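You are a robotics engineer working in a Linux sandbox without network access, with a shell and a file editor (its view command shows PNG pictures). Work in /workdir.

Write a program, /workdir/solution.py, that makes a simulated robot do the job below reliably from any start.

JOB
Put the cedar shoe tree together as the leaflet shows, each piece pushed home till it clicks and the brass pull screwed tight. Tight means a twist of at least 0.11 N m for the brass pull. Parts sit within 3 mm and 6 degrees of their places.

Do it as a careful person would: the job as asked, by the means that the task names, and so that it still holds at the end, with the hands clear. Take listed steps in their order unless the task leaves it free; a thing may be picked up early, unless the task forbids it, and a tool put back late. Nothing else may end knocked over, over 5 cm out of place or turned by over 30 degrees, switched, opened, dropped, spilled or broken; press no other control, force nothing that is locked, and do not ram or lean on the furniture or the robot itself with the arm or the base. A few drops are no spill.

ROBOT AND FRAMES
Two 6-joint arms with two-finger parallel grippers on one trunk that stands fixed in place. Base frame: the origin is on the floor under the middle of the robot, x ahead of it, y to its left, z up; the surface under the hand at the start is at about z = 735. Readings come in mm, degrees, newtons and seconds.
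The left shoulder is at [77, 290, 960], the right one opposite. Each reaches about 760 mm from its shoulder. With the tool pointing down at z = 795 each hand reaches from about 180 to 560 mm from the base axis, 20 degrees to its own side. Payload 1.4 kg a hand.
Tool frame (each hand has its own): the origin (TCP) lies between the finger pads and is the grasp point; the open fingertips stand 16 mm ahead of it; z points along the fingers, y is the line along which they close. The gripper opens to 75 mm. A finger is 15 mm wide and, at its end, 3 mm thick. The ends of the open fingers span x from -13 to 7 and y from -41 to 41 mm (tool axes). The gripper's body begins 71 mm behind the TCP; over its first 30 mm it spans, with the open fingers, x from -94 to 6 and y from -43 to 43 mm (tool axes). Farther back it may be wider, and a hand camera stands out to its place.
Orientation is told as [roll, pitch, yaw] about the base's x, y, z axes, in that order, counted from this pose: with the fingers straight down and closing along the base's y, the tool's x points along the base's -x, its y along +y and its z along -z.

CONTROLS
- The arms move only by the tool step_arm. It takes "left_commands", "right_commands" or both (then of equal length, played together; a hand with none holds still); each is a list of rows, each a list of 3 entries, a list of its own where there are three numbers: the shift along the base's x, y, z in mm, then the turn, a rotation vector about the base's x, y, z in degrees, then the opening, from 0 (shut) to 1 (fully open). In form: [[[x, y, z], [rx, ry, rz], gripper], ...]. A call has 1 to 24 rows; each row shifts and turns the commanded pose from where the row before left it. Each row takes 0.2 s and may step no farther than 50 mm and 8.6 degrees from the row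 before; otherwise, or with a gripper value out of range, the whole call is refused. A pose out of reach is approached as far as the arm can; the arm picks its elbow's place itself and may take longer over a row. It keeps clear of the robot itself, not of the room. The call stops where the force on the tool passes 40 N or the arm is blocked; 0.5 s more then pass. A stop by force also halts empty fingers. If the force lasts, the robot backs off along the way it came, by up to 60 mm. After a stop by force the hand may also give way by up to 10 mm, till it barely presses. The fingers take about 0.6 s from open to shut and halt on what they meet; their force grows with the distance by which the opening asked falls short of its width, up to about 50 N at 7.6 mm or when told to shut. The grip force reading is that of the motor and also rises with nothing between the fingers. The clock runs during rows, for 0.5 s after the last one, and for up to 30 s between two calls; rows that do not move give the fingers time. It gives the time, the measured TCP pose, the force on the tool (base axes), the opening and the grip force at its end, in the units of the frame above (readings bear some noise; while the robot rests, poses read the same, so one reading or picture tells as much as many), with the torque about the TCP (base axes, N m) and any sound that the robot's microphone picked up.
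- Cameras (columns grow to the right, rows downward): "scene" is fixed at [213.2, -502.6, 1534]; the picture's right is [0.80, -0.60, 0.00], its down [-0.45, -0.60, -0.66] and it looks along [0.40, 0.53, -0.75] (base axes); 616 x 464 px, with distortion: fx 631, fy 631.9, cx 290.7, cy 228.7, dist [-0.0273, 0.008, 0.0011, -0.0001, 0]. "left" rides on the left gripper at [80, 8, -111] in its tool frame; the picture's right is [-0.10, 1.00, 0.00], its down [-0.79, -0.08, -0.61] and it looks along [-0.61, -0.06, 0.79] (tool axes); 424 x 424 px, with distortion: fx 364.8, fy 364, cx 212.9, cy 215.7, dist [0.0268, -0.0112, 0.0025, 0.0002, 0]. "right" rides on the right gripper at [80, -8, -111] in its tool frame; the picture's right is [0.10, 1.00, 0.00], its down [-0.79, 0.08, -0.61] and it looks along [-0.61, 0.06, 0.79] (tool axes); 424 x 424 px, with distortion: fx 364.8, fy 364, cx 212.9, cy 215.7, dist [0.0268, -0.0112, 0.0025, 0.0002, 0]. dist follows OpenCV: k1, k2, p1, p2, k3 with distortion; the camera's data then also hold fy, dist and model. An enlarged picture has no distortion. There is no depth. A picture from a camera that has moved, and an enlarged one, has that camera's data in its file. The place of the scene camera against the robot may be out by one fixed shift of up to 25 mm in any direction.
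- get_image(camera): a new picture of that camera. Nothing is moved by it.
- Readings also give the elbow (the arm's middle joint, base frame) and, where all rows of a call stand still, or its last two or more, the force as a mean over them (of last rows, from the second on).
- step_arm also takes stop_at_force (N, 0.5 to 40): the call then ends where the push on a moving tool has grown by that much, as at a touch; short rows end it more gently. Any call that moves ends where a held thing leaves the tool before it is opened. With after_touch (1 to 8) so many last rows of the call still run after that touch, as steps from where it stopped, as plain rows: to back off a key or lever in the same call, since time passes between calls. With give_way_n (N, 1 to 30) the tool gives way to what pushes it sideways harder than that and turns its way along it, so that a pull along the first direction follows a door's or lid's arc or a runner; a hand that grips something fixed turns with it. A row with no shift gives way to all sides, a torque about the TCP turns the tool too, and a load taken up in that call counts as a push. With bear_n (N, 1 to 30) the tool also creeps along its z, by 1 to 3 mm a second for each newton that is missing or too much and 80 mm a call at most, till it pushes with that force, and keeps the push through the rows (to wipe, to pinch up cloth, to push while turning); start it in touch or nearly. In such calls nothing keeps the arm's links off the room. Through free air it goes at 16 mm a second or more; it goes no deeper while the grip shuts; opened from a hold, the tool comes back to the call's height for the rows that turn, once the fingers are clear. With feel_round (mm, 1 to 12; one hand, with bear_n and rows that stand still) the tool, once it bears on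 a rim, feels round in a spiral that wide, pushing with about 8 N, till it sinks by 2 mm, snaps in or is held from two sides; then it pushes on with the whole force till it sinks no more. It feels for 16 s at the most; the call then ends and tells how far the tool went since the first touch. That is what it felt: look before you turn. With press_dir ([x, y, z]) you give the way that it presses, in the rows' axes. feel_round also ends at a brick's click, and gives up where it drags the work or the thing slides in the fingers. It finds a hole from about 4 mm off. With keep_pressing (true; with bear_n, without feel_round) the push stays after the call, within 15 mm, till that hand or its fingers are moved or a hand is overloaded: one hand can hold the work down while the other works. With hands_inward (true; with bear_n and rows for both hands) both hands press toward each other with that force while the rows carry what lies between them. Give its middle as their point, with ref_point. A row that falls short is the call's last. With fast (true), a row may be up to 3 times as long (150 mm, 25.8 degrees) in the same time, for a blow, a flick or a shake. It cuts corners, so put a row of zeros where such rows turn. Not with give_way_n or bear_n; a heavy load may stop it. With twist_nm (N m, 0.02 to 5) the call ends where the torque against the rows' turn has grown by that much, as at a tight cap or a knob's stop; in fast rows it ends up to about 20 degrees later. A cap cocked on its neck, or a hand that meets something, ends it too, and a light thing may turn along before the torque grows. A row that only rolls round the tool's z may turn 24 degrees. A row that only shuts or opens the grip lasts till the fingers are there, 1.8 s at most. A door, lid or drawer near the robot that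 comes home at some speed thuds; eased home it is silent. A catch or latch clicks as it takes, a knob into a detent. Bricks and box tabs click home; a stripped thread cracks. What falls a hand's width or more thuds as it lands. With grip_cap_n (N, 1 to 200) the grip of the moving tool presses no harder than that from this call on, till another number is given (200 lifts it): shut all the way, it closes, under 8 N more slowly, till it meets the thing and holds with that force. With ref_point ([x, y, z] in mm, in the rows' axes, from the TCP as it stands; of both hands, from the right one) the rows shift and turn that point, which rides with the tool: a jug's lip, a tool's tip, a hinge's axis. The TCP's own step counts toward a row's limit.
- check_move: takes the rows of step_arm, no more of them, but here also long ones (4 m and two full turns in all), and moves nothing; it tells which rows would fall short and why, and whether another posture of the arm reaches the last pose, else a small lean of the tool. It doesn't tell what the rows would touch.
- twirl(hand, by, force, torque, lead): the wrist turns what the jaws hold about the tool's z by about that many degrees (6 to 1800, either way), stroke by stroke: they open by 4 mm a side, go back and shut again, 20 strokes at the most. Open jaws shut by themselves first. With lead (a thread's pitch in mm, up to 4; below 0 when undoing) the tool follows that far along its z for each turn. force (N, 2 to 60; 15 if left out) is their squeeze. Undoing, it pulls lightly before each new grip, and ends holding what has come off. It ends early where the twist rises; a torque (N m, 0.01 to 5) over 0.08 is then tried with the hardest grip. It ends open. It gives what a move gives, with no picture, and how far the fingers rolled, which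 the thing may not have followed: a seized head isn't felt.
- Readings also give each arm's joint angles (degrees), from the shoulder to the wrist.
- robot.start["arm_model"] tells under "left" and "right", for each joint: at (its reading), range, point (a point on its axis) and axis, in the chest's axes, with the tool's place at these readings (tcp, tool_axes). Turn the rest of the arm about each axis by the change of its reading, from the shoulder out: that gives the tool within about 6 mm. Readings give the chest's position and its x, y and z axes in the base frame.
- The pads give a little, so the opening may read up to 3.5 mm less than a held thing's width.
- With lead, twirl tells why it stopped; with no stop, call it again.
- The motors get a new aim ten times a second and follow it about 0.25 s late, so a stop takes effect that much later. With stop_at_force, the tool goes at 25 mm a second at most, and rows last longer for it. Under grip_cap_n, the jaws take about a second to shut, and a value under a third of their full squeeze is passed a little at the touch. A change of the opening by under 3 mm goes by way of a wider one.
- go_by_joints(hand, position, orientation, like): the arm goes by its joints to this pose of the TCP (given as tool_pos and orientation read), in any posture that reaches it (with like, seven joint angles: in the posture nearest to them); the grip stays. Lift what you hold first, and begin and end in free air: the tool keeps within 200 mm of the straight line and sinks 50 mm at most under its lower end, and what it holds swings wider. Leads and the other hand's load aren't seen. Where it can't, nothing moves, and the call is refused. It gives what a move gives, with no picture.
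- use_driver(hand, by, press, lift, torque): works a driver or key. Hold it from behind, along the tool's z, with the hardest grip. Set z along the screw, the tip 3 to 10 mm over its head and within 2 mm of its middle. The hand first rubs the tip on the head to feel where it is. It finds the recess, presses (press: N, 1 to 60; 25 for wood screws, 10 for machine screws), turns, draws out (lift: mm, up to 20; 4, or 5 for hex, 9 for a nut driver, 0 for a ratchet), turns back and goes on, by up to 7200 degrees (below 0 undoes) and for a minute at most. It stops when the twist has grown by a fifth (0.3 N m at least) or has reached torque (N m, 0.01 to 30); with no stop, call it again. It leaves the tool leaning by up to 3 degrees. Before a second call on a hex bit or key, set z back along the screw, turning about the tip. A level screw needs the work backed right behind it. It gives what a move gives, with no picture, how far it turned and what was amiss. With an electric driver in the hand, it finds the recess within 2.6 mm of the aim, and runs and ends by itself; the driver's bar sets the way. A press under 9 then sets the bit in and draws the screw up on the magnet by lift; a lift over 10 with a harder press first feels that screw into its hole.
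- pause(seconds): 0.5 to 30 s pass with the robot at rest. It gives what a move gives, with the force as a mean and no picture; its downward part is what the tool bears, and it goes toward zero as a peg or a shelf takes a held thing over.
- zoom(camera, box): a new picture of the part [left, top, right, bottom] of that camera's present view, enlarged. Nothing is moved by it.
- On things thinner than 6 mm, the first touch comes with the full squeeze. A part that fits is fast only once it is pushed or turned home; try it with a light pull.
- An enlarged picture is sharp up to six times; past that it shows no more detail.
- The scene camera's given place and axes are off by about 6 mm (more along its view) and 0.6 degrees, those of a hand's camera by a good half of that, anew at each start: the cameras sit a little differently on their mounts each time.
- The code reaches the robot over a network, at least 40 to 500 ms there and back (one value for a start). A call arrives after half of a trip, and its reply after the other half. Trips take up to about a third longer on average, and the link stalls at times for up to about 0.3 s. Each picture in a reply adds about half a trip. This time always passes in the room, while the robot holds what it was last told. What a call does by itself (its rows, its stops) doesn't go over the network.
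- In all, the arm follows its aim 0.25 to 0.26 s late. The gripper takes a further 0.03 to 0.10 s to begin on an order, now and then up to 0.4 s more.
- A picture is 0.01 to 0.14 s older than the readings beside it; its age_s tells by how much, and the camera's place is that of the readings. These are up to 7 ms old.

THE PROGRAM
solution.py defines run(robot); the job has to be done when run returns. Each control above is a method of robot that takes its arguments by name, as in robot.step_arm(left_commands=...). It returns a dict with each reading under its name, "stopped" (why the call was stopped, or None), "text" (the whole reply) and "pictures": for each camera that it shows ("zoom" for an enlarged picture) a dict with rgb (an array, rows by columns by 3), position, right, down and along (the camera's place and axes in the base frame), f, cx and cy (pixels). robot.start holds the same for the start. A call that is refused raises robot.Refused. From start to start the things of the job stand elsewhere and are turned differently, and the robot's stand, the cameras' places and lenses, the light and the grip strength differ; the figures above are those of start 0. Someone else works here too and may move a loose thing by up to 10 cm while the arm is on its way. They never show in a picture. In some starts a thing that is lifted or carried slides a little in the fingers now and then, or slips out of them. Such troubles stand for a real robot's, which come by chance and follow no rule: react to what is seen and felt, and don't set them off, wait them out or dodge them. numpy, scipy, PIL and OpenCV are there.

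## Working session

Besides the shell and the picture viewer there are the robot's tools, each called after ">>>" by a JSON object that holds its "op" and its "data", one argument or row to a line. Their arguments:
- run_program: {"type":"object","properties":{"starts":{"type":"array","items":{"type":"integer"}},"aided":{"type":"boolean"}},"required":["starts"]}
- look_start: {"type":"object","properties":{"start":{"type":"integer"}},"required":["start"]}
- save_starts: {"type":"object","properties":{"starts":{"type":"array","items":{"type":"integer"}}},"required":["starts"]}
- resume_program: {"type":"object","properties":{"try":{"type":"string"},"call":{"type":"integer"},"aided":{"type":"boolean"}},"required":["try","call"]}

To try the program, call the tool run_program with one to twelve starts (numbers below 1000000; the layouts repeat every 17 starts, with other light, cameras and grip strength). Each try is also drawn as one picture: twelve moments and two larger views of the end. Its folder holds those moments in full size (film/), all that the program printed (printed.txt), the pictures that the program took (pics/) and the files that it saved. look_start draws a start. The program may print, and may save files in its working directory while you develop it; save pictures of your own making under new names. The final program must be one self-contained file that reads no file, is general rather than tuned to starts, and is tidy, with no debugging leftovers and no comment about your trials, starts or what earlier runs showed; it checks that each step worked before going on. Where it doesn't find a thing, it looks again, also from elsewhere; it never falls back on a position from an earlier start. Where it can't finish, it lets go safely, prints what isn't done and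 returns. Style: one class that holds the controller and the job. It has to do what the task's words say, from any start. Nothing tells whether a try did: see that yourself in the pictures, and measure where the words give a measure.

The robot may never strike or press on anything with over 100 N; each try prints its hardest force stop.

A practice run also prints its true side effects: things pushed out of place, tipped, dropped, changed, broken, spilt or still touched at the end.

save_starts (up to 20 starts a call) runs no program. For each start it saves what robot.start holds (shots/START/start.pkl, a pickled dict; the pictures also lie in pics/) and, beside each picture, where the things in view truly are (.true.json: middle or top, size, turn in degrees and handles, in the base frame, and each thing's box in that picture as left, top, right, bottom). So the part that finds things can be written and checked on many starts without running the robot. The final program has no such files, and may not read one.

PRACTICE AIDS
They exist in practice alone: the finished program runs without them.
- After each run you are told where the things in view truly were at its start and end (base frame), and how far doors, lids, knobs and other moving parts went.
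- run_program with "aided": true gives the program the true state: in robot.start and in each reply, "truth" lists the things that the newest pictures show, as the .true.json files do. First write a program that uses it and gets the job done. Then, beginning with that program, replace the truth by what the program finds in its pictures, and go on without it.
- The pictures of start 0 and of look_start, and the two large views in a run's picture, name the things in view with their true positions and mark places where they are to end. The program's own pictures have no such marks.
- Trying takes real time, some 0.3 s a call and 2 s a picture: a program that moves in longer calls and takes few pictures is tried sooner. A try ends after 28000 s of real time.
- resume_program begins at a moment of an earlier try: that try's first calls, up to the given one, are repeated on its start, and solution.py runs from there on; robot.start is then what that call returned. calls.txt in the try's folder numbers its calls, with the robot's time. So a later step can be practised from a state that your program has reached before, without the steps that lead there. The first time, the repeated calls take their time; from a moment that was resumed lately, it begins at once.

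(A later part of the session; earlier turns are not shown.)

```bash
cd /workdir && ls && ls runs | tail -30 && wc -l src/* && cat tools/build.sh
```

```text
pics
runs
scratch
shots
solution.py
src
start0
tools
027_start31
027_start44
027_start49
027_start5
027_start50
028_start25
029_start34
029_start35
029_start36
029_start37
029_start38
029_start39
029_start40
029_start41
029_start42
029_start45
029_start47
029_start66
030_start39
030_start41
030_start45
030_start51
030_start52
030_start53
030_start54
030_start55
030_start57
030_start59
030_start60
030_start61
   104 src/00_head.py
   305 src/02_helpers.py
   392 src/03_core.py
   181 src/04_move.py
   259 src/05_job.py
   340 src/06_steps.py
   103 src/dev.py
    34 src/shapes.txt
     8 src/x1.py
    13 src/x10.py
    19 src/x11.py
    27 src/x12.py
    32 src/x13.py
    24 src/x2.py
    18 src/x3.py
    20 src/x4.py
    18 src/x5.py
    34 src/x6.py
    21 src/x7.py
    58 src/x8.py
    17 src/x9.py
    22 src/xf.py
    33 src/xlib.py
     4 src/xr.py
  2086 total
#!/bin/sh
# usage: build.sh [dev files...]  -> solution.py
cd /workdir
cat src/00_head.py src/shapes.txt src/02_helpers.py src/03_core.py src/04_move.py src/05_job.py src/06_steps.py "$@" > ${OUT:-solution.py}
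```

```bash
cd /workdir && cat src/00_head.py src/02_helpers.py
```

```text
"""Puts the cedar shoe tree together: side wing, two tubes, heel block, brass pull.

The arms are soft and their readings are some degrees off, so every part is located by fitting
its outline in the hand cameras' pictures. One Kalman filter holds the parts' poses, the arms'
joint offsets and the cameras' mounts. Lengths are in mm, angles in degrees, forces in N.
"""
from functools import partial
from itertools import product
from types import SimpleNamespace as Record

import cv2
import numpy as np
from scipy.ndimage import gaussian_filter1d, map_coordinates
from scipy.spatial import ConvexHull, KDTree
from scipy.spatial.transform import Rotation

TABLE = 735.0
FULL_GAP = 75.0
DOWN = np.diag([-1.0, 1.0, -1.0, 1.0])
JOINTS = [0, 1, 3, 4, 5, 6]
STIFFNESS = np.array([80.0, 80.0, 80.0, 10.0, 10.0, 10.0])  # N m per radian
FRICTION = np.array([0.18, 0.35, 0.25, 0.2, 0.15, 0.2])  # lag of a moving joint
LEEWAY = np.array([[6, 6, 22, 8, 8, 9], [6, 6, 10, 8, 8, 9]]).T  # kept from the joints' limits

# A finger's sections in the tool frame: z, front x, back x, inner y, outer y.
FINGER = np.array([[16, 3.5, -3.3, 0, 2.5], [15.3, 6.4, -5.3, 0, 2.7], [0, 6.5, -18.7, 0, 4],
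                   [-12, 6.3, -29.6, 0.9, 7.7], [-20, 6.9, -34.8, 0.9, 10.5],
                   [-35, 6.8, -49.7, 1.7, 16.9], [-60, 7, -92, 1.5, 27]])
# The gripper's body and its camera: half the width, and the corners' x and z.
HAND = [(45, [(-64, -45), (-94, -62), (-94, -100), (-45, -160), (8, -160), (8, -45)]),
        (20, [(8, -100), (97, -98), (100, -120), (8, -160)])]
STRETCHED = 50  # with its elbow bent less than this, an arm swings easily
SHELF = (185.0, 915.0)  # front and top of the robot's own shelf
# How far beyond its outline a solid of each kind is taken to hide edges.
MARGINS = {"wood": 1.2, "brass": 1.2, "dark": 0.7, "hole": 2.5}

# Spots on the table to look at, and where a hand hovers to see what it is about to grip.
LOOKOUTS = [("right", (490, -180)), ("left", (460, 80)), ("right", (480, -400)),
            ("right", (590, -50)), ("right", (650, -290)), ("left", (570, 150)),
            ("right", (370, -80)), ("left", (360, 60)), ("right", (350, -300)),
            ("left", (450, 260)), ("left", (290, 260)), ("left", (270, 90)),
            ("right", (270, -100))]
HOVER = (25, 0, -95)
NEAR = 480  # up to here the arms are steady enough to join parts
FARTHEST = 700.0  # beyond this there is only the leaflet, with its drawings of the parts
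# Spots of the table that are checked for other things before a part is put down.
CELLS = np.array(list(product(range(220, 560, 8), range(-440, 441, 8), [TABLE])))

# Where the parts belong in the toe's frame, and how deep a tube sits in a block.
WING_SEAT = (0, -0.8, 0)
TUBE_SEATS = [(-35.5, 1, 14), (-35.5, 1, 36)]
HEEL_SEAT = (-68.5, -2.2, 0)
PULL_SEAT = (-90.5, -2.2, 50)
SOCKET = 20.0
# Aims tried one after another at a hole: across the camera's view, and along it.
SEARCH = [(0, 0), (0, 1.8), (0, -1.8), (1.8, 0), (-1.8, 0), (0, 3.6), (0, -3.6), (1.8, 2),
          (-1.8, 2), (1.8, -2), (-1.8, -2)]
TIGHT = 0.24  # N m as read: the 0.11 asked for, plus the joints' friction and noise

# The ways in which a part can lie, the usual one first.
TUBE_RESTS = [dict(yaws=range(-180, 0, 6), height=height) for height in (13.5, 0.0)]
HEEL_RESTS = [{}, dict(tilt=90), dict(side=90, tilt=94, rock=12), dict(side=-90, tilt=94, rock=-12)]
PULL_RESTS = [dict(yaws=[0]), dict(yaws=range(0, 360, 20), tilt=74), dict(yaws=[0], tilt=180)]

# How a part is gripped: fingertips' place in its frame, the hand's yaws and leans (the first is
# best), its largest roll, turns of the part that leave its shape alone, how far back the fingers
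# clear it, their gap round it, its width, the squeeze.
TOE_GRIP = Record(tip=(37, 11.5, 6), yaws=(180, 174, 186), leans=(22, 16, 10), roll=24, turns=[0],
                  clearance=55, gap=75, width=51, force=40)
PAIR_GRIP = Record(tip=(5, -5, 6), yaws=[180], leans=(20, 14, 26), roll=4, turns=[0],
                   clearance=60, gap=75, width=68, force=40)
WING_GRIP = Record(tip=(36, -28.5, 5), yaws=(180, 174, 168, 162, 186, 192), leans=(20, 15, 10),
                   roll=20, turns=[0], clearance=55, gap=35, width=24, force=35)
TUBE_GRIP = Record(tip=(-8, 0, -8), yaws=(0, 6, -6), leans=(20, 16), roll=24, turns=(0, 180),
                   clearance=40, gap=30, width=8, force=45)
HEEL_GRIP = Record(tip=(-20, 0, 12), yaws=(0, 6, -6, 12, -12), leans=(16, 12, 8), roll=20,
                   turns=[0], clearance=60, gap=72, width=52, force=40)
SCREW_GRIP = Record(tip=(0, 0, 8), yaws=[0], leans=[0], roll=0, turns=(-30, -60, 0, -90),
                    clearance=45, gap=46, width=24, force=35)
# The parted fingertips, just above the toe's front, before they hold it down.
STEADY_GRIP = Record(tip=(90, 0, 31), yaws=(180, 170, 190), leans=(38, 34), roll=0, turns=[0],
                     clearance=50, gap=26)
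# The hand's yaws and leans for laying a part elsewhere, and for tipping a toppled one up.
SHIFTING = [(0, (30, 35, 20, 10)), (180, (30, 20, 10))]
TIPPING = [(180, [42]), (0, [-32])]
TIPPED_BY = 74

# What a piece of work needs round a part: free areas (x from, x to, y from, y to) and hand poses
# within reach (arm, fingertips, yaw, lean).
WING_WORK = Record(areas=[(-25, 120, -74, 44)],
                   poses=[("right", (36, -52, 13), 180, 20), ("right", (42, -66, 5), 180, 20),
                          ("right", (5, -5, 6), 180, 20), ("right", (37, 11.5, 6), 180, 22),
                          ("right", (65, -5, 87), 180, 20)])
REAR_WORK = Record(areas=[(-10, 120, -46, 42), (-195, 0, -20, 20), (-175, -60, -44, 40)],
                   poses=[("right", (90, 0, 23), 180, 38), ("right", (168, 0, 90), 180, 38),
                          ("right", (5, -5, 6), 180, 20), ("left", (-25, 1, 72), 0, 20),
                          ("left", (-135, 1, 75), 0, 20), ("left", (-43, 1, 6), 0, 20),
                          ("left", (-135, -2, 8), 0, 16), ("left", (-90, -2, 58), -20, 0),
                          ("left", (-90, -2, 90), 30, 0), ("left", (-90, -2, 58), 60, 0)])
# The part of the tube rest that lies under one tube.
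BED = [[x, y, 4] for x in range(-44, 45, 11) for y in (-17, 0, 17)]

# Corners of the wooden parts. Toe and wing share a frame: x runs from the rear face to the tip.
# The heel's x points out of its drilled face. All stand on z = 0.

Trouble = RuntimeError


def among(thing, things):
    return any(thing is other for other in things)


def frame(shift=(0, 0, 0), turn=(0, 0, 0)):
    """A pose from a position and a rotation vector."""
    pose = np.eye(4)
    pose[:3, :3] = cv2.Rodrigues(np.radians(np.asarray(turn, float)))[0]
    pose[:3, 3] = shift
    return pose


def inverse(pose):
    return np.linalg.inv(pose)


def rotvec(matrix):
    return Rotation.from_matrix(matrix[:3, :3]).as_rotvec(degrees=True)


def twist(start, end):
    """Shift and turn from one pose to another, in the first one's axes."""
    step = inverse(start) @ end
    return np.r_[step[:3, 3], rotvec(step)]


def stride(start, end):
    """Shift and turn from one pose to another, in the base's axes."""
    return np.r_[end[:3, 3] - start[:3, 3], rotvec(end[:3, :3] @ start[:3, :3].T)]


def apart(first, second):
    return np.linalg.norm(first[:3, 3] - second[:3, 3])


def nudged(pose, step):
    return pose @ frame(step[:3], step[3:])


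def shifted(pose, shift):
    return frame(shift) @ pose


def between(start, end, share):
    step = stride(start, end) * share
    pose = frame(turn=step[3:]) @ start
    pose[:3, 3] = start[:3, 3] + step[:3]
    return pose


def apply(pose, points):
    return np.asarray(points, float) @ pose[:3, :3].T + pose[:3, 3]


def heading(pose):
    return np.degrees(np.arctan2(pose[1, 0], pose[0, 0]))


def on_table(x, y, yaw):
    return frame((x, y, TABLE), (0, 0, yaw))


def paced(start, goals, speed):
    """Poses a row apart on straight lines through the goals, slower at both ends."""
    poses = [start]
    for goal in goals:
        first, step = poses[-1], stride(poses[-1], goal)
        length = max(np.linalg.norm(step[:3]), 6 * np.linalg.norm(step[3:]))
        if length > 0.01:
            shares = np.linspace(0, 1, 2 + int(length / speed))[1:]
            poses += [between(first, goal, share) for share in shares]
    if len(poses) == 1:
        return poses
    while np.linalg.norm(stride(*poses[-2:])) > 10:
        poses.insert(-1, between(*poses[-2:], 0.55))
    if np.linalg.norm(stride(*poses[:2])) > 20:
        poses.insert(1, between(*poses[:2], 0.35))
    return poses[1:]


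def room(site, areas, points):
    """How far each point stays from these areas round a site."""
    x, y, _ = apply(inverse(site), points).T
    return np.min([np.max([x0 - x, x - x1, y0 - y, y - y1], 0) for x0, x1, y0, y1 in areas], 0)


def hand_pose(tip, yaw, lean=0.0, roll=0.0):
    """The tool with its fingertips at tip, its body toward yaw, leaning to its camera's side."""
    return (frame(tip, (0, 0, yaw)) @ frame(turn=(roll, 0, 0)) @ frame(turn=(0, -lean, 0))
            @ DOWN @ frame((0, 0, -16)))


def piece(points, material, axis=(0, 0, 1)):
    """A convex solid with its corners, its bounding planes and, if it is round, its axis."""
    hull = ConvexHull(points)
    planes = np.unique(hull.equations.round(4), axis=0)
    return Record(points=np.asarray(points, float)[hull.vertices], planes=planes,
                  material=material, axis=np.array(axis, float))


def carved(corners):
    return piece([[float(v) for v in c.split(",")] for c in corners.split()], "wood")


def turned(profile, pose=np.eye(4), material="brass"):
    """A round piece from (z, radius) pairs."""
    angles = np.radians(np.arange(0, 360, 15))
    rings = [np.c_[r * np.cos(angles), r * np.sin(angles), z + 0 * angles] for z, r in profile]
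    return piece(apply(pose, np.vstack(rings)), material, pose[:3, 2])


def placed(part, pose):
    return piece(apply(pose, part.points), part.material, pose[:3, :3] @ part.axis)


def resting(pieces, yaws=range(0, 360, 12), side=0, tilt=0, rock=0, height=0.0):
    """A way to lie: tilted toward one side, rolled on along that side, so high over the table.
    The yaws are those at which it looks different."""
    pose = frame(turn=tilt * frame(turn=(0, 0, side))[:3, 1]) @ frame(turn=(0, 0, -rock))
    lowest = min(apply(pose, part.points)[:, 2].min() for part in pieces)
    return Record(pose=shifted(pose, (0, 0, height - lowest)), yaws=yaws, side=side, tilt=tilt)


def rest_of(thing, pose):
    """The thing's way to lie that is nearest to this pose."""
    return min(thing.rests, key=lambda rest: np.linalg.norm(
        (pose[2] - rest.pose[2] - (0, 0, 0, TABLE)) * (30, 30, 30, 1)))


def settled(thing, pose):
    """Where a thing comes to lie that is let go at this pose."""
    rest = rest_of(thing, pose)
    yaw = heading(pose @ inverse(rest.pose)) if len(rest.yaws) > 1 else 0.0
    return on_table(*pose[:2, 3], yaw) @ rest.pose


def toppled(thing):
    return thing is not None and not thing.holder and thing.pose[2, 2] < 0.9


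def relay_grip(thing, rest, yaw, leans):
    """A grip round the middle of a thing that lies this way; the leans count from the vertical."""
    points, lowest = thing.pieces[0].points, 1 + 6.5 * abs(np.sin(np.radians(leans[0])))
    yaw, leans = rest.side + yaw, np.add(leans, rest.tilt * np.cos(np.radians(yaw)))
    pose = hand_pose((points.min(0) + points.max(0)) / 2, yaw, leans[0])
    tip, width = apply(pose, (3, 0, 27)), np.ptp(points @ pose[:3, 1])
    tip += rest.pose[2, :3] * max(0.0, lowest - apply(rest.pose, tip)[2])
    turns = (20, 0, 40, 60, 80, -20, -40, -60, -80) if len(rest.yaws) == 1 else [0]
    return Record(tip=tip, yaws=[yaw], leans=leans, roll=0, turns=turns, clearance=width / 2 + 33,
                  gap=min(width + 22, FULL_GAP), width=width, force=35)


def gripper_pieces(gap):
    """Both fingertips first, then the rest of the fingers and the body."""
    levels = [np.array([[x, y + gap / 2, z] for x in (front, back) for y in (inner, outer)])
              for z, front, back, inner, outer in FINGER]
    spans = [levels[:3]] + [levels[i:i + 2] for i in range(2, len(levels) - 1)]
    fingers = [piece(np.vstack(span) * [1, side, 1], "dark") for span in spans for side in (1, -1)]
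    body = [[x, y, z] for x in (-94, 8) for y in (-80, 80) for z in (-100, -58)]
    return fingers + [piece(body, "dark")]


def forward(arm, q):
    """Tool pose and Jacobian (per degree) at these joint angles."""
    pose, axes, points = np.eye(4), [], []
    for axis, point, angle in zip(arm.axes, arm.points, q - arm.zero):
        axes.append(pose[:3, :3] @ axis)
        points.append(apply(pose, point))
        joint = frame(turn=axis * angle)
        joint[:3, 3] = point - joint[:3, :3] @ point
        pose = pose @ joint
    pose = pose @ arm.zero_pose
    axes = np.array(axes)
    return pose, np.vstack([np.radians(np.cross(axes, pose[:3, 3] - points)).T, axes.T])


def joints_for(arm, goal, q, margin=0.0):
    """Joint angles near q that come nearest to this tool pose, and by how much they miss it."""
    weight = np.array([1, 1, 1, 4, 4, 4.0])
    low, high = (arm.limits + margin * np.array([1, -1])).T
    q = np.clip(q, low, high)
    for _ in range(40):
        pose, jacobian = forward(arm, q)
        miss = stride(pose, goal) * weight
        jacobian, damping = jacobian * weight[:, None], 0.03 + 0.005 * np.linalg.norm(miss)
        for _ in range(3):
            step = np.linalg.solve(jacobian.T @ jacobian + damping * np.eye(6), jacobian.T @ miss)
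            barred = ((q <= low) & (step < 0)) | ((q >= high) & (step > 0))
            if not barred.any():
                break
            jacobian[:, barred] = 0
        if np.abs(step).max() < 0.001:
            break
        q = np.clip(q + step * min(1.0, 20 / np.abs(step).max()), low, high)
    return q, np.linalg.norm(miss)


def attainable(arm, pose, q):
    """The nearest pose that the arm reaches from these joint angles, short of its limits."""
    return forward(arm, joints_for(arm, pose, q, LEEWAY - 3.0)[0])[0]


def camera_pose(picture):
    axes = np.transpose([picture["right"], picture["down"], picture["along"]])
    return frame(picture["position"], rotvec(axes))


def project(view, points):
    return points[:, :2] / np.maximum(points[:, 2:], 1.0) * view.focal + view.centre


def sample(image, pixels):
    return map_coordinates(image, [pixels[..., 1], pixels[..., 0]], order=1, mode="nearest")


def shows(mask, pixels):
    column, row = np.moveaxis(pixels.round().astype(int), -1, 0)
    return mask[row.clip(0, mask.shape[0] - 1), column.clip(0, mask.shape[1] - 1)]


def colour_maps(view, rgb, table):
    """Per material: a signal that falls across its edge, where it is, and where it is not."""
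    red, green, blue = (rgb * table[1] / table).transpose(2, 0, 1)
    r, g, b = ((cv2.GaussianBlur(rgb, (0, 0), 0.8) + 6) / table).transpose(2, 0, 1)
    ruddy, yellow = np.log(r / g), np.log(g / b)
    view.signal = {"wood": red - green, "brass": green - 0.27 * red - 0.9 * blue,
                   "dark": -0.5 * red, "hole": -0.5 * red}
    view.patch = {"wood": (ruddy > 0.22) & (yellow < 0.55), "brass": yellow > 0.48}
    view.inside = {"wood": view.patch["wood"], "dark": (r < 0.55) & (ruddy < 0.2), "hole": r < 0.35,
                   "brass": (yellow > 0.6) | ((b < 0.55) & (yellow > 2 * ruddy))}
    view.outside = {"wood": (ruddy < 0.12) & (yellow < 0.25), "dark": r > 0.55,
                    "brass": (yellow < 0.42) | (ruddy > 0.3), "hole": (ruddy > 0.22) & (r > 0.2)}
    view.murky = ((g < 0.36) & (ruddy < 0.15) & (yellow < 0.25)) | (r < 0.17)
    view.bare = (g > 0.36) & (np.abs(ruddy) < 0.12) & (np.abs(yellow) < 0.25)


def bare_beside(view, tube):
    """The share of bare table in what shows on both sides of a tube (camera frame)."""
    beside = apply(tube, list(product(range(-30, 31, 6), (-10, 10), [0])))
    return shows(view.bare, project(view, beside)).mean()


def outline(view, part, pose, spacing):
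    """Points along a convex piece's outline (camera frame), with outward picture normals."""
    corners = apply(pose, part.points)
    corners = corners[corners[:, 2] > 12]
    if len(corners) < 4:
        return np.zeros((0, 3)), np.zeros((0, 2))
    pixels = project(view, corners)
    ring = cv2.convexHull(pixels.astype(np.float32), returnPoints=False)[:, 0]
    after = np.roll(ring, -1)
    sides = pixels[after] - pixels[ring]
    lengths = np.linalg.norm(sides, axis=1) + 1e-9
    ends = np.r_[0, np.cumsum(lengths)]
    along = np.arange(spacing / 2, ends[-1], spacing)
    side = np.searchsorted(ends, along) - 1
    share = ((along - ends[side]) / lengths[side])[:, None]
    first, second = corners[ring[side]], corners[after[side]]
    near, far = (1 - share) / first[:, 2:], share / second[:, 2:]
    normals = sides[side][:, ::-1] * [1, -1] / lengths[side, None]
    return (first * near + second * far) / (near + far), normals


def covered(points, material, solids):
    """Which outline points lie behind a solid, or before brass, a hole or their own material."""
    hidden = np.zeros(len(points), bool)
    for kind, planes in solids:
        slope = points @ planes[:, :3].T
        cut = -planes[:, 3] / np.where(np.abs(slope) < 1e-9, 1e-9, slope)
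        enter = np.where(slope < 0, cut, 0).max(1)
        leave = np.where(slope > 0, cut, np.inf).min(1)
        hidden |= (enter < leave) & ((enter < 1) | (kind in (material, "brass", "hole")))
    return hidden


def solid(part, pose, margin):
    planes = part.planes @ inverse(pose)
    planes[:, 3] -= margin
    return part.material, planes


def glancing_rim(part, rays, outward):
    """Width of the rim in which polished brass mirrors its background and so seems to end."""
    slant = 1 - (rays @ part.axis) ** 2 / (rays ** 2).sum(1) + 1e-6
    sideways = np.clip(1 - (outward @ part.axis) ** 2 / slant, 0, 1)
    return 0.11 * (part.material == "brass") * sideways / np.maximum(slant, 0.15)


def find_edges(view, pixels, normals, material, reach):
    """Distance along each normal to the material's edge, and whether there is one."""
    steps = np.arange(-reach - 3, reach + 3.01, 0.5)
    track = pixels[:, None] + normals[:, None] * steps[None, :, None]
    fall = -gaussian_filter1d(sample(view.signal[material], track), 1.6, axis=1, order=1)
    sharp = fall - gaussian_filter1d(fall, 6.0, axis=1) > 0.3
    inside, outside = shows(view.inside[material], track), shows(view.outside[material], track)
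    fitting = (inside[:, :-12] | inside[:, 2:-10]) & (outside[:, 12:] | outside[:, 10:-2])
    score = (fall * sharp)[:, 6:-6] * fitting * np.exp(-0.5 * (steps[6:-6] / reach) ** 2)
    best, index = score.argmax(1) + 6, np.arange(len(pixels))
    before, peak, after = fall[index, best - 1], fall[index, best], fall[index, best + 1]
    fine = np.clip(0.5 * (before - after) / np.minimum(before - 2 * peak + after, -1e-9), -1, 1)
    return steps[best] + 0.5 * fine, score.max(1) > 0.5
```

```bash
cd /workdir && cat src/03_core.py
```

```text
class ShoeTreeJob:
    """The controller (sensing, seeing, moving) and the steps of the job."""

    def __init__(self, robot):
        self.robot = robot
        self.left, self.right = self.arms = [self.make_arm("left", 0), self.make_arm("right", 12)]
        along_x = frame(turn=(0, 90, 0))
        tube = [turned([(-53.5, 2.8), (-51.3, 4.5), (51.3, 4.5), (53.5, 2.8)], along_x)]
        pull = [turned([(12, 7.7), (16, 12.3), (24.3, 12.3), (27.3, 8.5), (28.7, 3)]),
                turned([(0, 7.7), (12, 7.7)])]
        stud = turned([(50, 3), (60.5, 3), (62, 1.8)], frame((-22, 0, 0)))
        self.hand = [piece([[x, y, z] for x, z in corners for y in (-half, half)], "dark")
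                     for half, corners in HAND]
        self.things = []
        self.toe = self.make_thing("toe block", [carved(TOE_CORNERS)], TOE_GRIP)
        self.toe.holes = [turned([(-0.2, 4.8), (0, 4.8)], frame((0, y, z + 0.6)) @ along_x, "hole")
                          for _, y, z in TUBE_SEATS]
        self.wing = self.make_thing("side wing", [carved(WING_CORNERS)], WING_GRIP)
        self.heel = self.make_thing("heel block", [carved(HEEL_CORNERS), stud], HEEL_GRIP,
                                    HEEL_RESTS)
        self.tubes = [self.make_thing(name, tube, TUBE_GRIP, TUBE_RESTS, spin=3)
                      for name in ("first tube", "second tube")]
        self.pull = self.make_thing("brass pull", pull, SCREW_GRIP, PULL_RESTS, spin=5)
        self.beds, self.surveyed, self.bare = {}, *np.zeros((2, len(CELLS)), bool)
        arm_spread = [1.5, 2, 2, 2.5, 2.5, 2.5, 4, 3, 5, 0.3, 0.3, 0.3]
        self.cov = np.diag(np.r_[arm_spread, arm_spread, np.zeros(6 * len(self.things))] ** 2)
        self.clicks = self.fitted = 0
        self.sense(robot.start)
        for arm in self.arms:
            arm.command, arm.opening = arm.read, min(1.0, arm.gap / FULL_GAP)
            arm.camera = inverse(arm.read) @ camera_pose(robot.start["pictures"][arm.name])

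    def make_arm(self, name, slot):
        start = self.robot.start
        model = start["arm_model"][name]
        chest = np.eye(4)
        chest[:3, :3], chest[:3, 3] = np.transpose(start["chest axes"]), start["chest position"]
        axes = np.array(model["axis"])[JOINTS] @ chest[:3, :3].T
        tool = Rotation.from_matrix(chest[:3, :3] @ np.transpose(model["tool_axes"]))
        return Record(name=name, slot=slot, zero=np.array(model["at"])[JOINTS],
                      limits=np.array(model["range"])[JOINTS],
                      axes=axes / np.linalg.norm(axes, axis=1)[:, None],
                      points=apply(chest, np.array(model["point"])[JOINTS]),
                      zero_pose=frame(apply(chest, model["tcp"]), tool.as_rotvec(degrees=True)),
                      offsets=np.zeros(6), mount=np.zeros(6), sag=np.zeros(6), way=np.zeros(6),
                      q=None, table_colour=None, calibrated=False, astray=False)

    def make_thing(self, name, pieces, grip, rests=({},), spin=None):
        """spin: the one of its six coordinates that its outline does not show."""
        thing = Record(name=name, pieces=pieces, grip=grip, spin=spin, holes=[], pose=None,
                       origin=None, last=None, holder=None, seen=None,
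                       rests=[resting(pieces, **rest) for rest in rests],
                       slot=24 + 6 * len(self.things), middle=pieces[0].points.mean(0))
        self.things.append(thing)
        return thing

    # ---- What is known: readings and the filter

    def sense(self, reply):
        """Takes in a reply's readings."""
        for arm in self.arms:
            turn = Rotation.from_euler("xyz", reply[arm.name + "_orientation"], degrees=True)
            pose = frame(reply[arm.name + "_tool_pos"], turn.as_rotvec(degrees=True)) @ DOWN
            self.note_pose(arm, pose, np.array(reply[arm.name + "_joint angles"])[JOINTS])
            arm.gap, arm.twist = reply[arm.name + "_finger_gap"], reply[arm.name + "_ft_torque"][2]
        self.clicks += "snap" in reply["text"] or "click" in reply["text"]
        return reply

    def note_pose(self, arm, pose, angles):
        """Notes a tool's pose as read. The joint offsets grow less sure as the arm moves."""
        q = joints_for(arm, pose, angles, -5.0)[0]
        if arm.q is not None:
            moved, index = np.abs(q - arm.q), arm.slot + np.arange(6)
            self.cov[index, index] += (0.002 * moved + 0.0008 * moved.mean()
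                                       + 0.01 * np.minimum(moved, 1.0))
        arm.read, arm.q = pose, q

    def tool(self, arm, change=None):
        """The true pose of an arm's tool."""
        extra = 0 if change is None else change[arm.slot:arm.slot + 6]
        return forward(arm, arm.q + arm.offsets + extra)[0]

    def where(self, thing, change=None):
        """The true pose of a thing in the base frame."""
        pose = thing.pose if change is None else nudged(thing.pose, change[thing.slot:][:6])
        return self.tool(thing.holder, change) @ pose if thing.holder else pose

    def camera(self, view, change=None):
        arm = view.arm
        mount = arm.mount + (0 if change is None else change[arm.slot + 6:arm.slot + 12])
        return self.tool(arm, change) @ shifted(arm.camera, mount[:3]) @ frame(turn=mount[3:])

    def seen_from(self, view, thing, change=None):
        """A thing's pose in the camera's frame; None stands for the camera's own gripper."""
        pose = self.where(thing, change) if thing else self.tool(view.arm, change)
        return inverse(self.camera(view, change)) @ pose

    def sensitivity(self, view, thing, change):
        """How that pose changes with the filter's state."""
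        slots = set(range(view.arm.slot, view.arm.slot + 12))
        if thing:
            slots |= set(range(thing.slot, thing.slot + 6))
            if thing.holder:
                slots |= set(range(thing.holder.slot, thing.holder.slot + 6))
        pose, jacobian = self.seen_from(view, thing, change), np.zeros((6, len(change)))
        for slot in slots:
            probe = change.copy()
            probe[slot] += 0.01
            jacobian[:, slot] = twist(pose, self.seen_from(view, thing, probe)) / 0.01
        return pose, jacobian

    def absorb(self, view, thing, fit):
        """Updates the filter with a fitted outline."""
        change = np.zeros(len(self.cov))
        for _ in range(3):
            pose, jacobian = self.sensitivity(view, thing, change)
            spread = jacobian @ self.cov @ jacobian.T + 0.12 ** 2 * np.eye(6)
            gain = self.cov @ jacobian.T @ np.linalg.inv(np.eye(6) + fit.weight @ spread)
            change = gain @ (fit.pull - fit.weight @ (twist(fit.pose, pose) - jacobian @ change))
        self.cov -= gain @ fit.weight @ jacobian @ self.cov
        self.cov = (self.cov + self.cov.T) / 2
        for arm in self.arms:
            arm.offsets = arm.offsets + change[arm.slot:arm.slot + 6]
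            arm.mount = arm.mount + change[arm.slot + 6:arm.slot + 12]
        for other in self.things:
            if other.pose is not None:
                other.pose = nudged(other.pose, change[other.slot:other.slot + 6])

    def doubt(self, thing, shift, turn, afresh=False):
        """Allows that a thing has moved: along the table, or between the fingers."""
        block = slice(thing.slot, thing.slot + 6)
        if afresh:
            self.cov[block, :] = self.cov[:, block] = 0
        if thing.holder:
            to_thing = np.kron(np.eye(2), thing.pose[:3, :3].T)
            to_thing[:3, 3:] = np.radians(np.cross(thing.pose[:3, :3].T, thing.pose[:3, 3])) * -1
            spread = to_thing * [shift, shift / 3, shift, turn / 2, turn, turn / 2]
        else:
            rise = min(shift, 3.0) * (thing.pose[2, 3] > TABLE + 40 or toppled(thing))
            rock = min(turn, 5.0) * toppled(thing)
            spread = np.kron(np.eye(2), thing.pose[:3, :3].T)
            spread *= [shift, shift, rise, rock, rock, turn]
        if thing.spin:
            spread[thing.spin] = 0
        self.cov[block, block] += spread @ spread.T

    def lay(self, thing, pose, shift=3.0, turn=3.0):
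        """Notes that a thing lies on the table at about this pose."""
        thing.holder, thing.pose = None, settled(thing, pose)
        self.doubt(thing, shift, turn, afresh=True)

    def forget(self, thing):
        """Notes that a thing has to be found anew, and where it was last."""
        if thing.pose is not None:
            thing.last = apply(self.where(thing), thing.middle)[:2]
        thing.holder = thing.pose = None

    # ---- Seeing

    def picture(self, arm):
        """A hand camera's view, taken once the arm has stopped swinging."""
        for _ in range(6):
            before, picture = arm.read, self.robot.get_image(camera=arm.name)["pictures"][arm.name]
            self.note_pose(arm, camera_pose(picture) @ inverse(arm.camera), arm.q)
            if np.linalg.norm(stride(before, arm.read)) < 2.2:
                break
        rgb = picture["rgb"].astype(np.float32)
        view = Record(arm=arm, size=np.array(rgb.shape[1::-1]),
                      focal=np.array([picture["f"], picture.get("fy", picture["f"])]),
                      centre=np.array([picture["cx"], picture["cy"]]))
        lens = np.c_[np.r_[np.diag(view.focal), [[0, 0]]], np.r_[view.centre, 1]]
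        grid = cv2.initUndistortRectifyMap(lens, np.array(picture.get("dist", np.zeros(5))), None,
                                           lens, rgb.shape[1::-1], cv2.CV_32FC1)
        rgb = cv2.remap(rgb, *grid, cv2.INTER_CUBIC, borderMode=cv2.BORDER_REPLICATE).clip(0)
        if arm.table_colour is None:
            arm.table_colour = np.median(rgb[20:170, 60:-60].reshape(-1, 3), axis=0) + 6
        colour_maps(view, rgb, arm.table_colour)
        view.grippers = {hand.name: gripper_pieces(hand.gap) for hand in self.arms}
        return view

    def solids(self, view, apart_from=None):
        """All known things and both grippers, as (piece, pose in the camera's frame)."""
        back, found = inverse(self.camera(view)), []
        for thing in self.things:
            if thing is not apart_from and thing.pose is not None:
                found += [(part, back @ self.where(thing)) for part in thing.pieces + thing.holes]
        for hand in self.arms:
            if hand is not apart_from:
                pose = back @ self.tool(hand)
                found += [(part, pose) for part in view.grippers[hand.name]]
        return found

    def measure(self, view, pieces, pose, reach, others):
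        """Edge offsets (mm) along the visible outline, and how a change of pose moves them."""
        rows, whole = [], 0
        for part in pieces:
            scale = max(apply(pose, part.points)[:, 2].mean(), 60) / view.focal[0]
            points, normals = outline(view, part, pose, max(2.0, 1.2 / scale))
            pixels = project(view, points)
            seam = 2.0 * (part.material == "wood")
            siblings = [solid(other, pose, 0.3 + seam * (other.material == "wood"))
                        for other in pieces if other is not part]
            keep = ~covered(points, part.material, siblings)
            whole += keep.sum()
            keep &= ((pixels > 5) & (pixels < view.size - 6)).all(1)
            keep[keep] = ~covered(points[keep], part.material, others)
            if not keep.any():
                continue
            points, normals, pixels = points[keep], normals[keep], pixels[keep]
            offsets, found = find_edges(view, pixels, normals, part.material,
                                        np.ceil(max(1.5, reach / scale)))
            refuted = (shows(view.outside[part.material] & ~view.murky, pixels - 2.5 * normals)
                       | shows(view.inside[part.material] & ~view.murky, pixels + 2.5 * normals))
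            scales = points[:, 2] / view.focal[0]
            outward = np.c_[normals, -(normals * points[:, :2]).sum(1) / points[:, 2]]
            outward = outward @ pose[:3, :3]
            lever = np.radians(np.cross(apply(inverse(pose), points), outward))
            sector = np.floor(np.arctan2(normals[:, 1], normals[:, 0]) * 4 / np.pi)
            rim = glancing_rim(part, points @ pose[:3, :3], outward)
            table = np.c_[outward, lever, scales, rim, offsets * scales + rim, found, sector]
            rows.append(table[found | refuted])
        rows = np.vstack(rows) if rows else np.zeros((0, 11))
        return rows[:, :8], rows[:, 8], rows[:, 9] > 0, rows[:, 10], whole

    def fit(self, view, thing, pieces, start, spread, reach):
        """Fits an outline from a guessed pose; quality is the share of it that lies on edges."""
        others = [solid(part, pose, MARGINS[part.material])
                  for part, pose in self.solids(view, thing or view.arm)]
        # Beside the pose, two biases are fitted: of all edges, and of the brass's mirroring rim.
        prior = np.diag(1 / np.r_[np.ones(6), 0.3, 0.05 if thing and thing.holder else 1.0] ** 2)
        prior[:6, :6] = np.linalg.inv(spread + 0.12 ** 2 * np.eye(6))
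        state, reaches = np.zeros(8), [reach]
        while reaches[-1] > 0.8:
            reaches.append(reaches[-1] * 0.75)
        for reach in reaches + reaches[-1:] * 2:
            pose = nudged(start, state[:6])
            slopes, offsets, found, sectors, whole = self.measure(view, pieces, pose, reach, others)
            if found.sum() < 8:
                return Record(quality=0.0, shown=len(found) / max(whole, 1), count=len(found))
            pixel, error = slopes[:, 6], offsets - slopes[:, 6:] @ state[6:]
            noise = np.hypot(np.hypot(0.25, 0.5 * pixel), 0.4 * reach)
            weights = found / noise ** 2 / (1 + (2 * error / noise) ** 2)
            normal = slopes.T @ (slopes * weights[:, None])
            state += np.linalg.solve(normal + prior, slopes.T @ (weights * error) - prior @ state)
        pull = slopes.T @ (weights * offsets)
        lump = normal[:6, 6:] @ np.linalg.inv(normal[6:, 6:] + prior[6:, 6:])
        close = found & (np.abs(error) < np.maximum(0.45, 0.8 * pixel) + 0.7 * slopes[:, 7])
        _, sector, crowd = np.unique(sectors, return_inverse=True, return_counts=True)
        quality = np.average(close, weights=1 / np.maximum(crowd[sector], 4))
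        strain = state @ prior @ state
        if among(thing, self.tubes) and not thing.holder:
            # Its outline hardly tells a tube on the rest from one on the table; the ground does.
            raised = np.sign(thing.pose[2, 3] - TABLE - 10)
            quality -= 2 * max(0.0, raised * (bare_beside(view, pose) - 0.55))
        return Record(pose=pose, weight=normal[:6, :6] - lump @ normal[6:, :6],
                      pull=pull[:6] - lump @ pull[6:], shown=len(found) / whole, count=len(found),
                      quality=quality - 0.01 * max(0.0, strain - 20), strain=strain)

    def expect(self, view, thing):
        """Where a thing should show in the camera's frame, and the covariance of that."""
        pose, jacobian = self.sensitivity(view, thing, np.zeros(len(self.cov)))
        return pose, jacobian @ self.cov @ jacobian.T

    def track(self, view, thing, pieces, needed=True):
        """Looks for pieces where they are expected. True: seen; False: gone; None: unclear."""
        before, best = self.cov, None
        for shift, turn, penalty in [(0.15, 0.15, 0.0), (4.0, 6.0, 0.06)][:1 + needed]:
            self.cov = before.copy()
            if thing:
                self.doubt(thing, shift, turn)
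            pose, spread = self.expect(view, thing)
            sigma = np.sqrt(np.abs(np.diag(spread)))
            reach = np.clip(2 * (sigma[:3].max() + 0.8 * sigma[3:].max()), 2.0, 10.0)
            fit = self.fit(view, thing, pieces, pose, spread, reach)
            fit.cov, fit.quality = self.cov, fit.quality - penalty
            fit.hidden = fit.count < (40 if not needed else 10 if fit.shown > 0.2 else 20)
            if not best or (fit.quality > best.quality and not fit.hidden):
                best = fit
            if best.hidden or best.quality > 0.92:
                break
        if best.hidden or best.quality < (0.88 if toppled(thing) else 0.6 if needed else 0.8):
            self.cov = before
            return None if best.hidden or best.quality > 0.5 else False
        self.cov = best.cov
        self.absorb(view, thing, best)
        return True

    def guesses(self, view, thing):
        """Poses on the table at which a thing's shape covers patches of its colour, best first."""
        material, camera = thing.pieces[0].material, self.camera(view)
        mask = cv2.morphologyEx(view.patch[material].astype(np.uint8), cv2.MORPH_CLOSE,
                                np.ones((3, 3)))
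        evidence = 2 * mask.astype(np.float32) - 1
        for part, pose in self.solids(view, thing):
            corners = apply(pose, part.points)
            if (corners[:, 2] > 12).all():
                hull = cv2.convexHull(project(view, corners).astype(np.int32))
                cv2.fillConvexPoly(evidence, hull, 0)
            elif part.material == "dark":
                evidence[view.murky] = 0

        def under(pixel, lying):
            """The thing, lying this way, where its outline shows round this pixel."""
            aim, centre = pixel, apply(lying, thing.middle)
            for _ in range(3):
                ray = camera[:3, :3] @ np.r_[(aim - view.centre) / view.focal, 1]
                spot = camera[:3, 3] + ray * (camera[2, 3] - centre[2]) / max(-ray[2], 0.1)
                pose = shifted(lying, spot - centre)
                corners = apply(inverse(camera) @ pose, thing.pieces[0].points)
                aim = aim + np.clip(pixel - project(view, corners).mean(0), -50, 50)
            return pose

        ways = [on_table(0, 0, yaw) @ rest.pose for rest in thing.rests for yaw in rest.yaws
                if not rest.tilt or thing.last is not None]
        pad, found = 150, []
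        padded = cv2.copyMakeBorder(evidence, pad, pad, pad, pad, cv2.BORDER_CONSTANT, value=0)
        _, _, boxes, middles = cv2.connectedComponentsWithStats((evidence > 0).astype(np.uint8))
        for (x, y, width, height, area), middle in zip(boxes[1:], middles[1:]):
            for lying in ways if area > 60 else []:
                pose = inverse(camera) @ under(middle, lying)
                shapes = [project(view, apply(pose, part.points)) - middle
                          for part in thing.pieces[:2] if part.material == material]
                half = int(np.abs(np.vstack(shapes)).max()) + 5
                if half > pad or pose[2, 3] > 2.1 * (camera[2, 3] - TABLE):
                    continue
                stamp = np.zeros((2 * half + 1, 2 * half + 1), np.float32)
                for shape in shapes:
                    hull = cv2.convexHull((8 * (shape + half)).astype(np.int32))
                    cv2.fillConvexPoly(stamp, hull, 1, shift=3)
                if area < 0.25 * stamp.sum():
                    continue
                rim = cv2.dilate(stamp, np.ones((7, 7))) - stamp
                window = padded[y + pad - half:y + height + pad + half,
                                x + pad - half:x + width + pad + half]
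                scores = cv2.matchTemplate(window, stamp / stamp.sum() - rim / rim.sum(),
                                           cv2.TM_CCORR)
                _, score, _, peak = cv2.minMaxLoc(scores)
                found.append((score, under(np.add(peak, (x, y)), lying)))
        found.sort(key=lambda guess: -guess[0])
        chosen = []
        for score, pose in found:
            gaps = [twist(pose @ frame(thing.middle), other @ frame(thing.middle))
                    for other in chosen]
            new = all(np.linalg.norm(gap[:3]) > 12 or np.linalg.norm(gap[3:]) > 21 for gap in gaps)
            if score > 0.8 and new and pose[0, 3] < FARTHEST and len(chosen) < 10:
                chosen.append(pose)
        if thing is self.pull and self.toe.pose is not None and not among(self.heel, self.things):
            chosen.append(self.over_stud(3, 0))
        return chosen

    def slips(self, thing):
        """Poses to which a held thing may have slid or swung round in the fingers."""
        down = -self.tool(thing.holder)[2, :3] * [1, 0, 1]
        return [frame(down * drop, (0, swing, 0)) @ thing.pose
                for drop in (0, 10, -10, 20) for swing in (0, -15, 15, -30, 30)]

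    def detect(self, view, thing):
        """Looks for a thing anywhere in this picture: on the table, or between the fingers."""
        known, before, fits = thing.pose, self.cov.copy(), []
        for pose in self.slips(thing) if thing.holder else self.guesses(view, thing):
            thing.pose = pose
            self.doubt(thing, 6.0, 8.0, afresh=True)
            fit = self.fit(view, thing, thing.pieces, *self.expect(view, thing), 5.0)
            if fit.quality > 0.75 and (fit.count > 25 if thing.holder else fit.shown > 0.6):
                unusual = not thing.holder and rest_of(thing, pose) is not thing.rests[0]
                fit.guess, fit.score = pose, 100 * fit.quality - fit.strain - 8 * unusual
                fits.append(fit)
        thing.pose, self.cov = known, before
        if not fits:
            return False
        fits.sort(key=lambda fit: -fit.score)
        best = fits[0]
        if known is not None:
            pose, spread = self.expect(view, thing)
            for fit in [fit for fit in fits if fit.quality > best.quality - 0.1]:
                gap = twist(pose, fit.pose)
                blend = np.eye(6) + (spread + np.eye(6)) @ fit.weight
                alike = thing.holder or abs(fit.guess[2, 3] - known[2, 3]) < 5
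                if alike and gap @ fit.weight @ np.linalg.solve(blend, gap) < 25:
                    self.absorb(view, thing, fit)
                    return True
        # Any small brass thing looks somewhat like the pull.
        if thing is self.pull and not thing.holder and (
                best.quality < 0.88 or best.shown < 0.9
                or (best.guess[2, 2] < 0.9 and best.pose[2, 3] > 520)):
            return False
        thing.pose = best.guess
        self.doubt(thing, 8.0 if thing.holder else 50.0, 15.0, afresh=True)
        self.absorb(view, thing, best)
        return True
```

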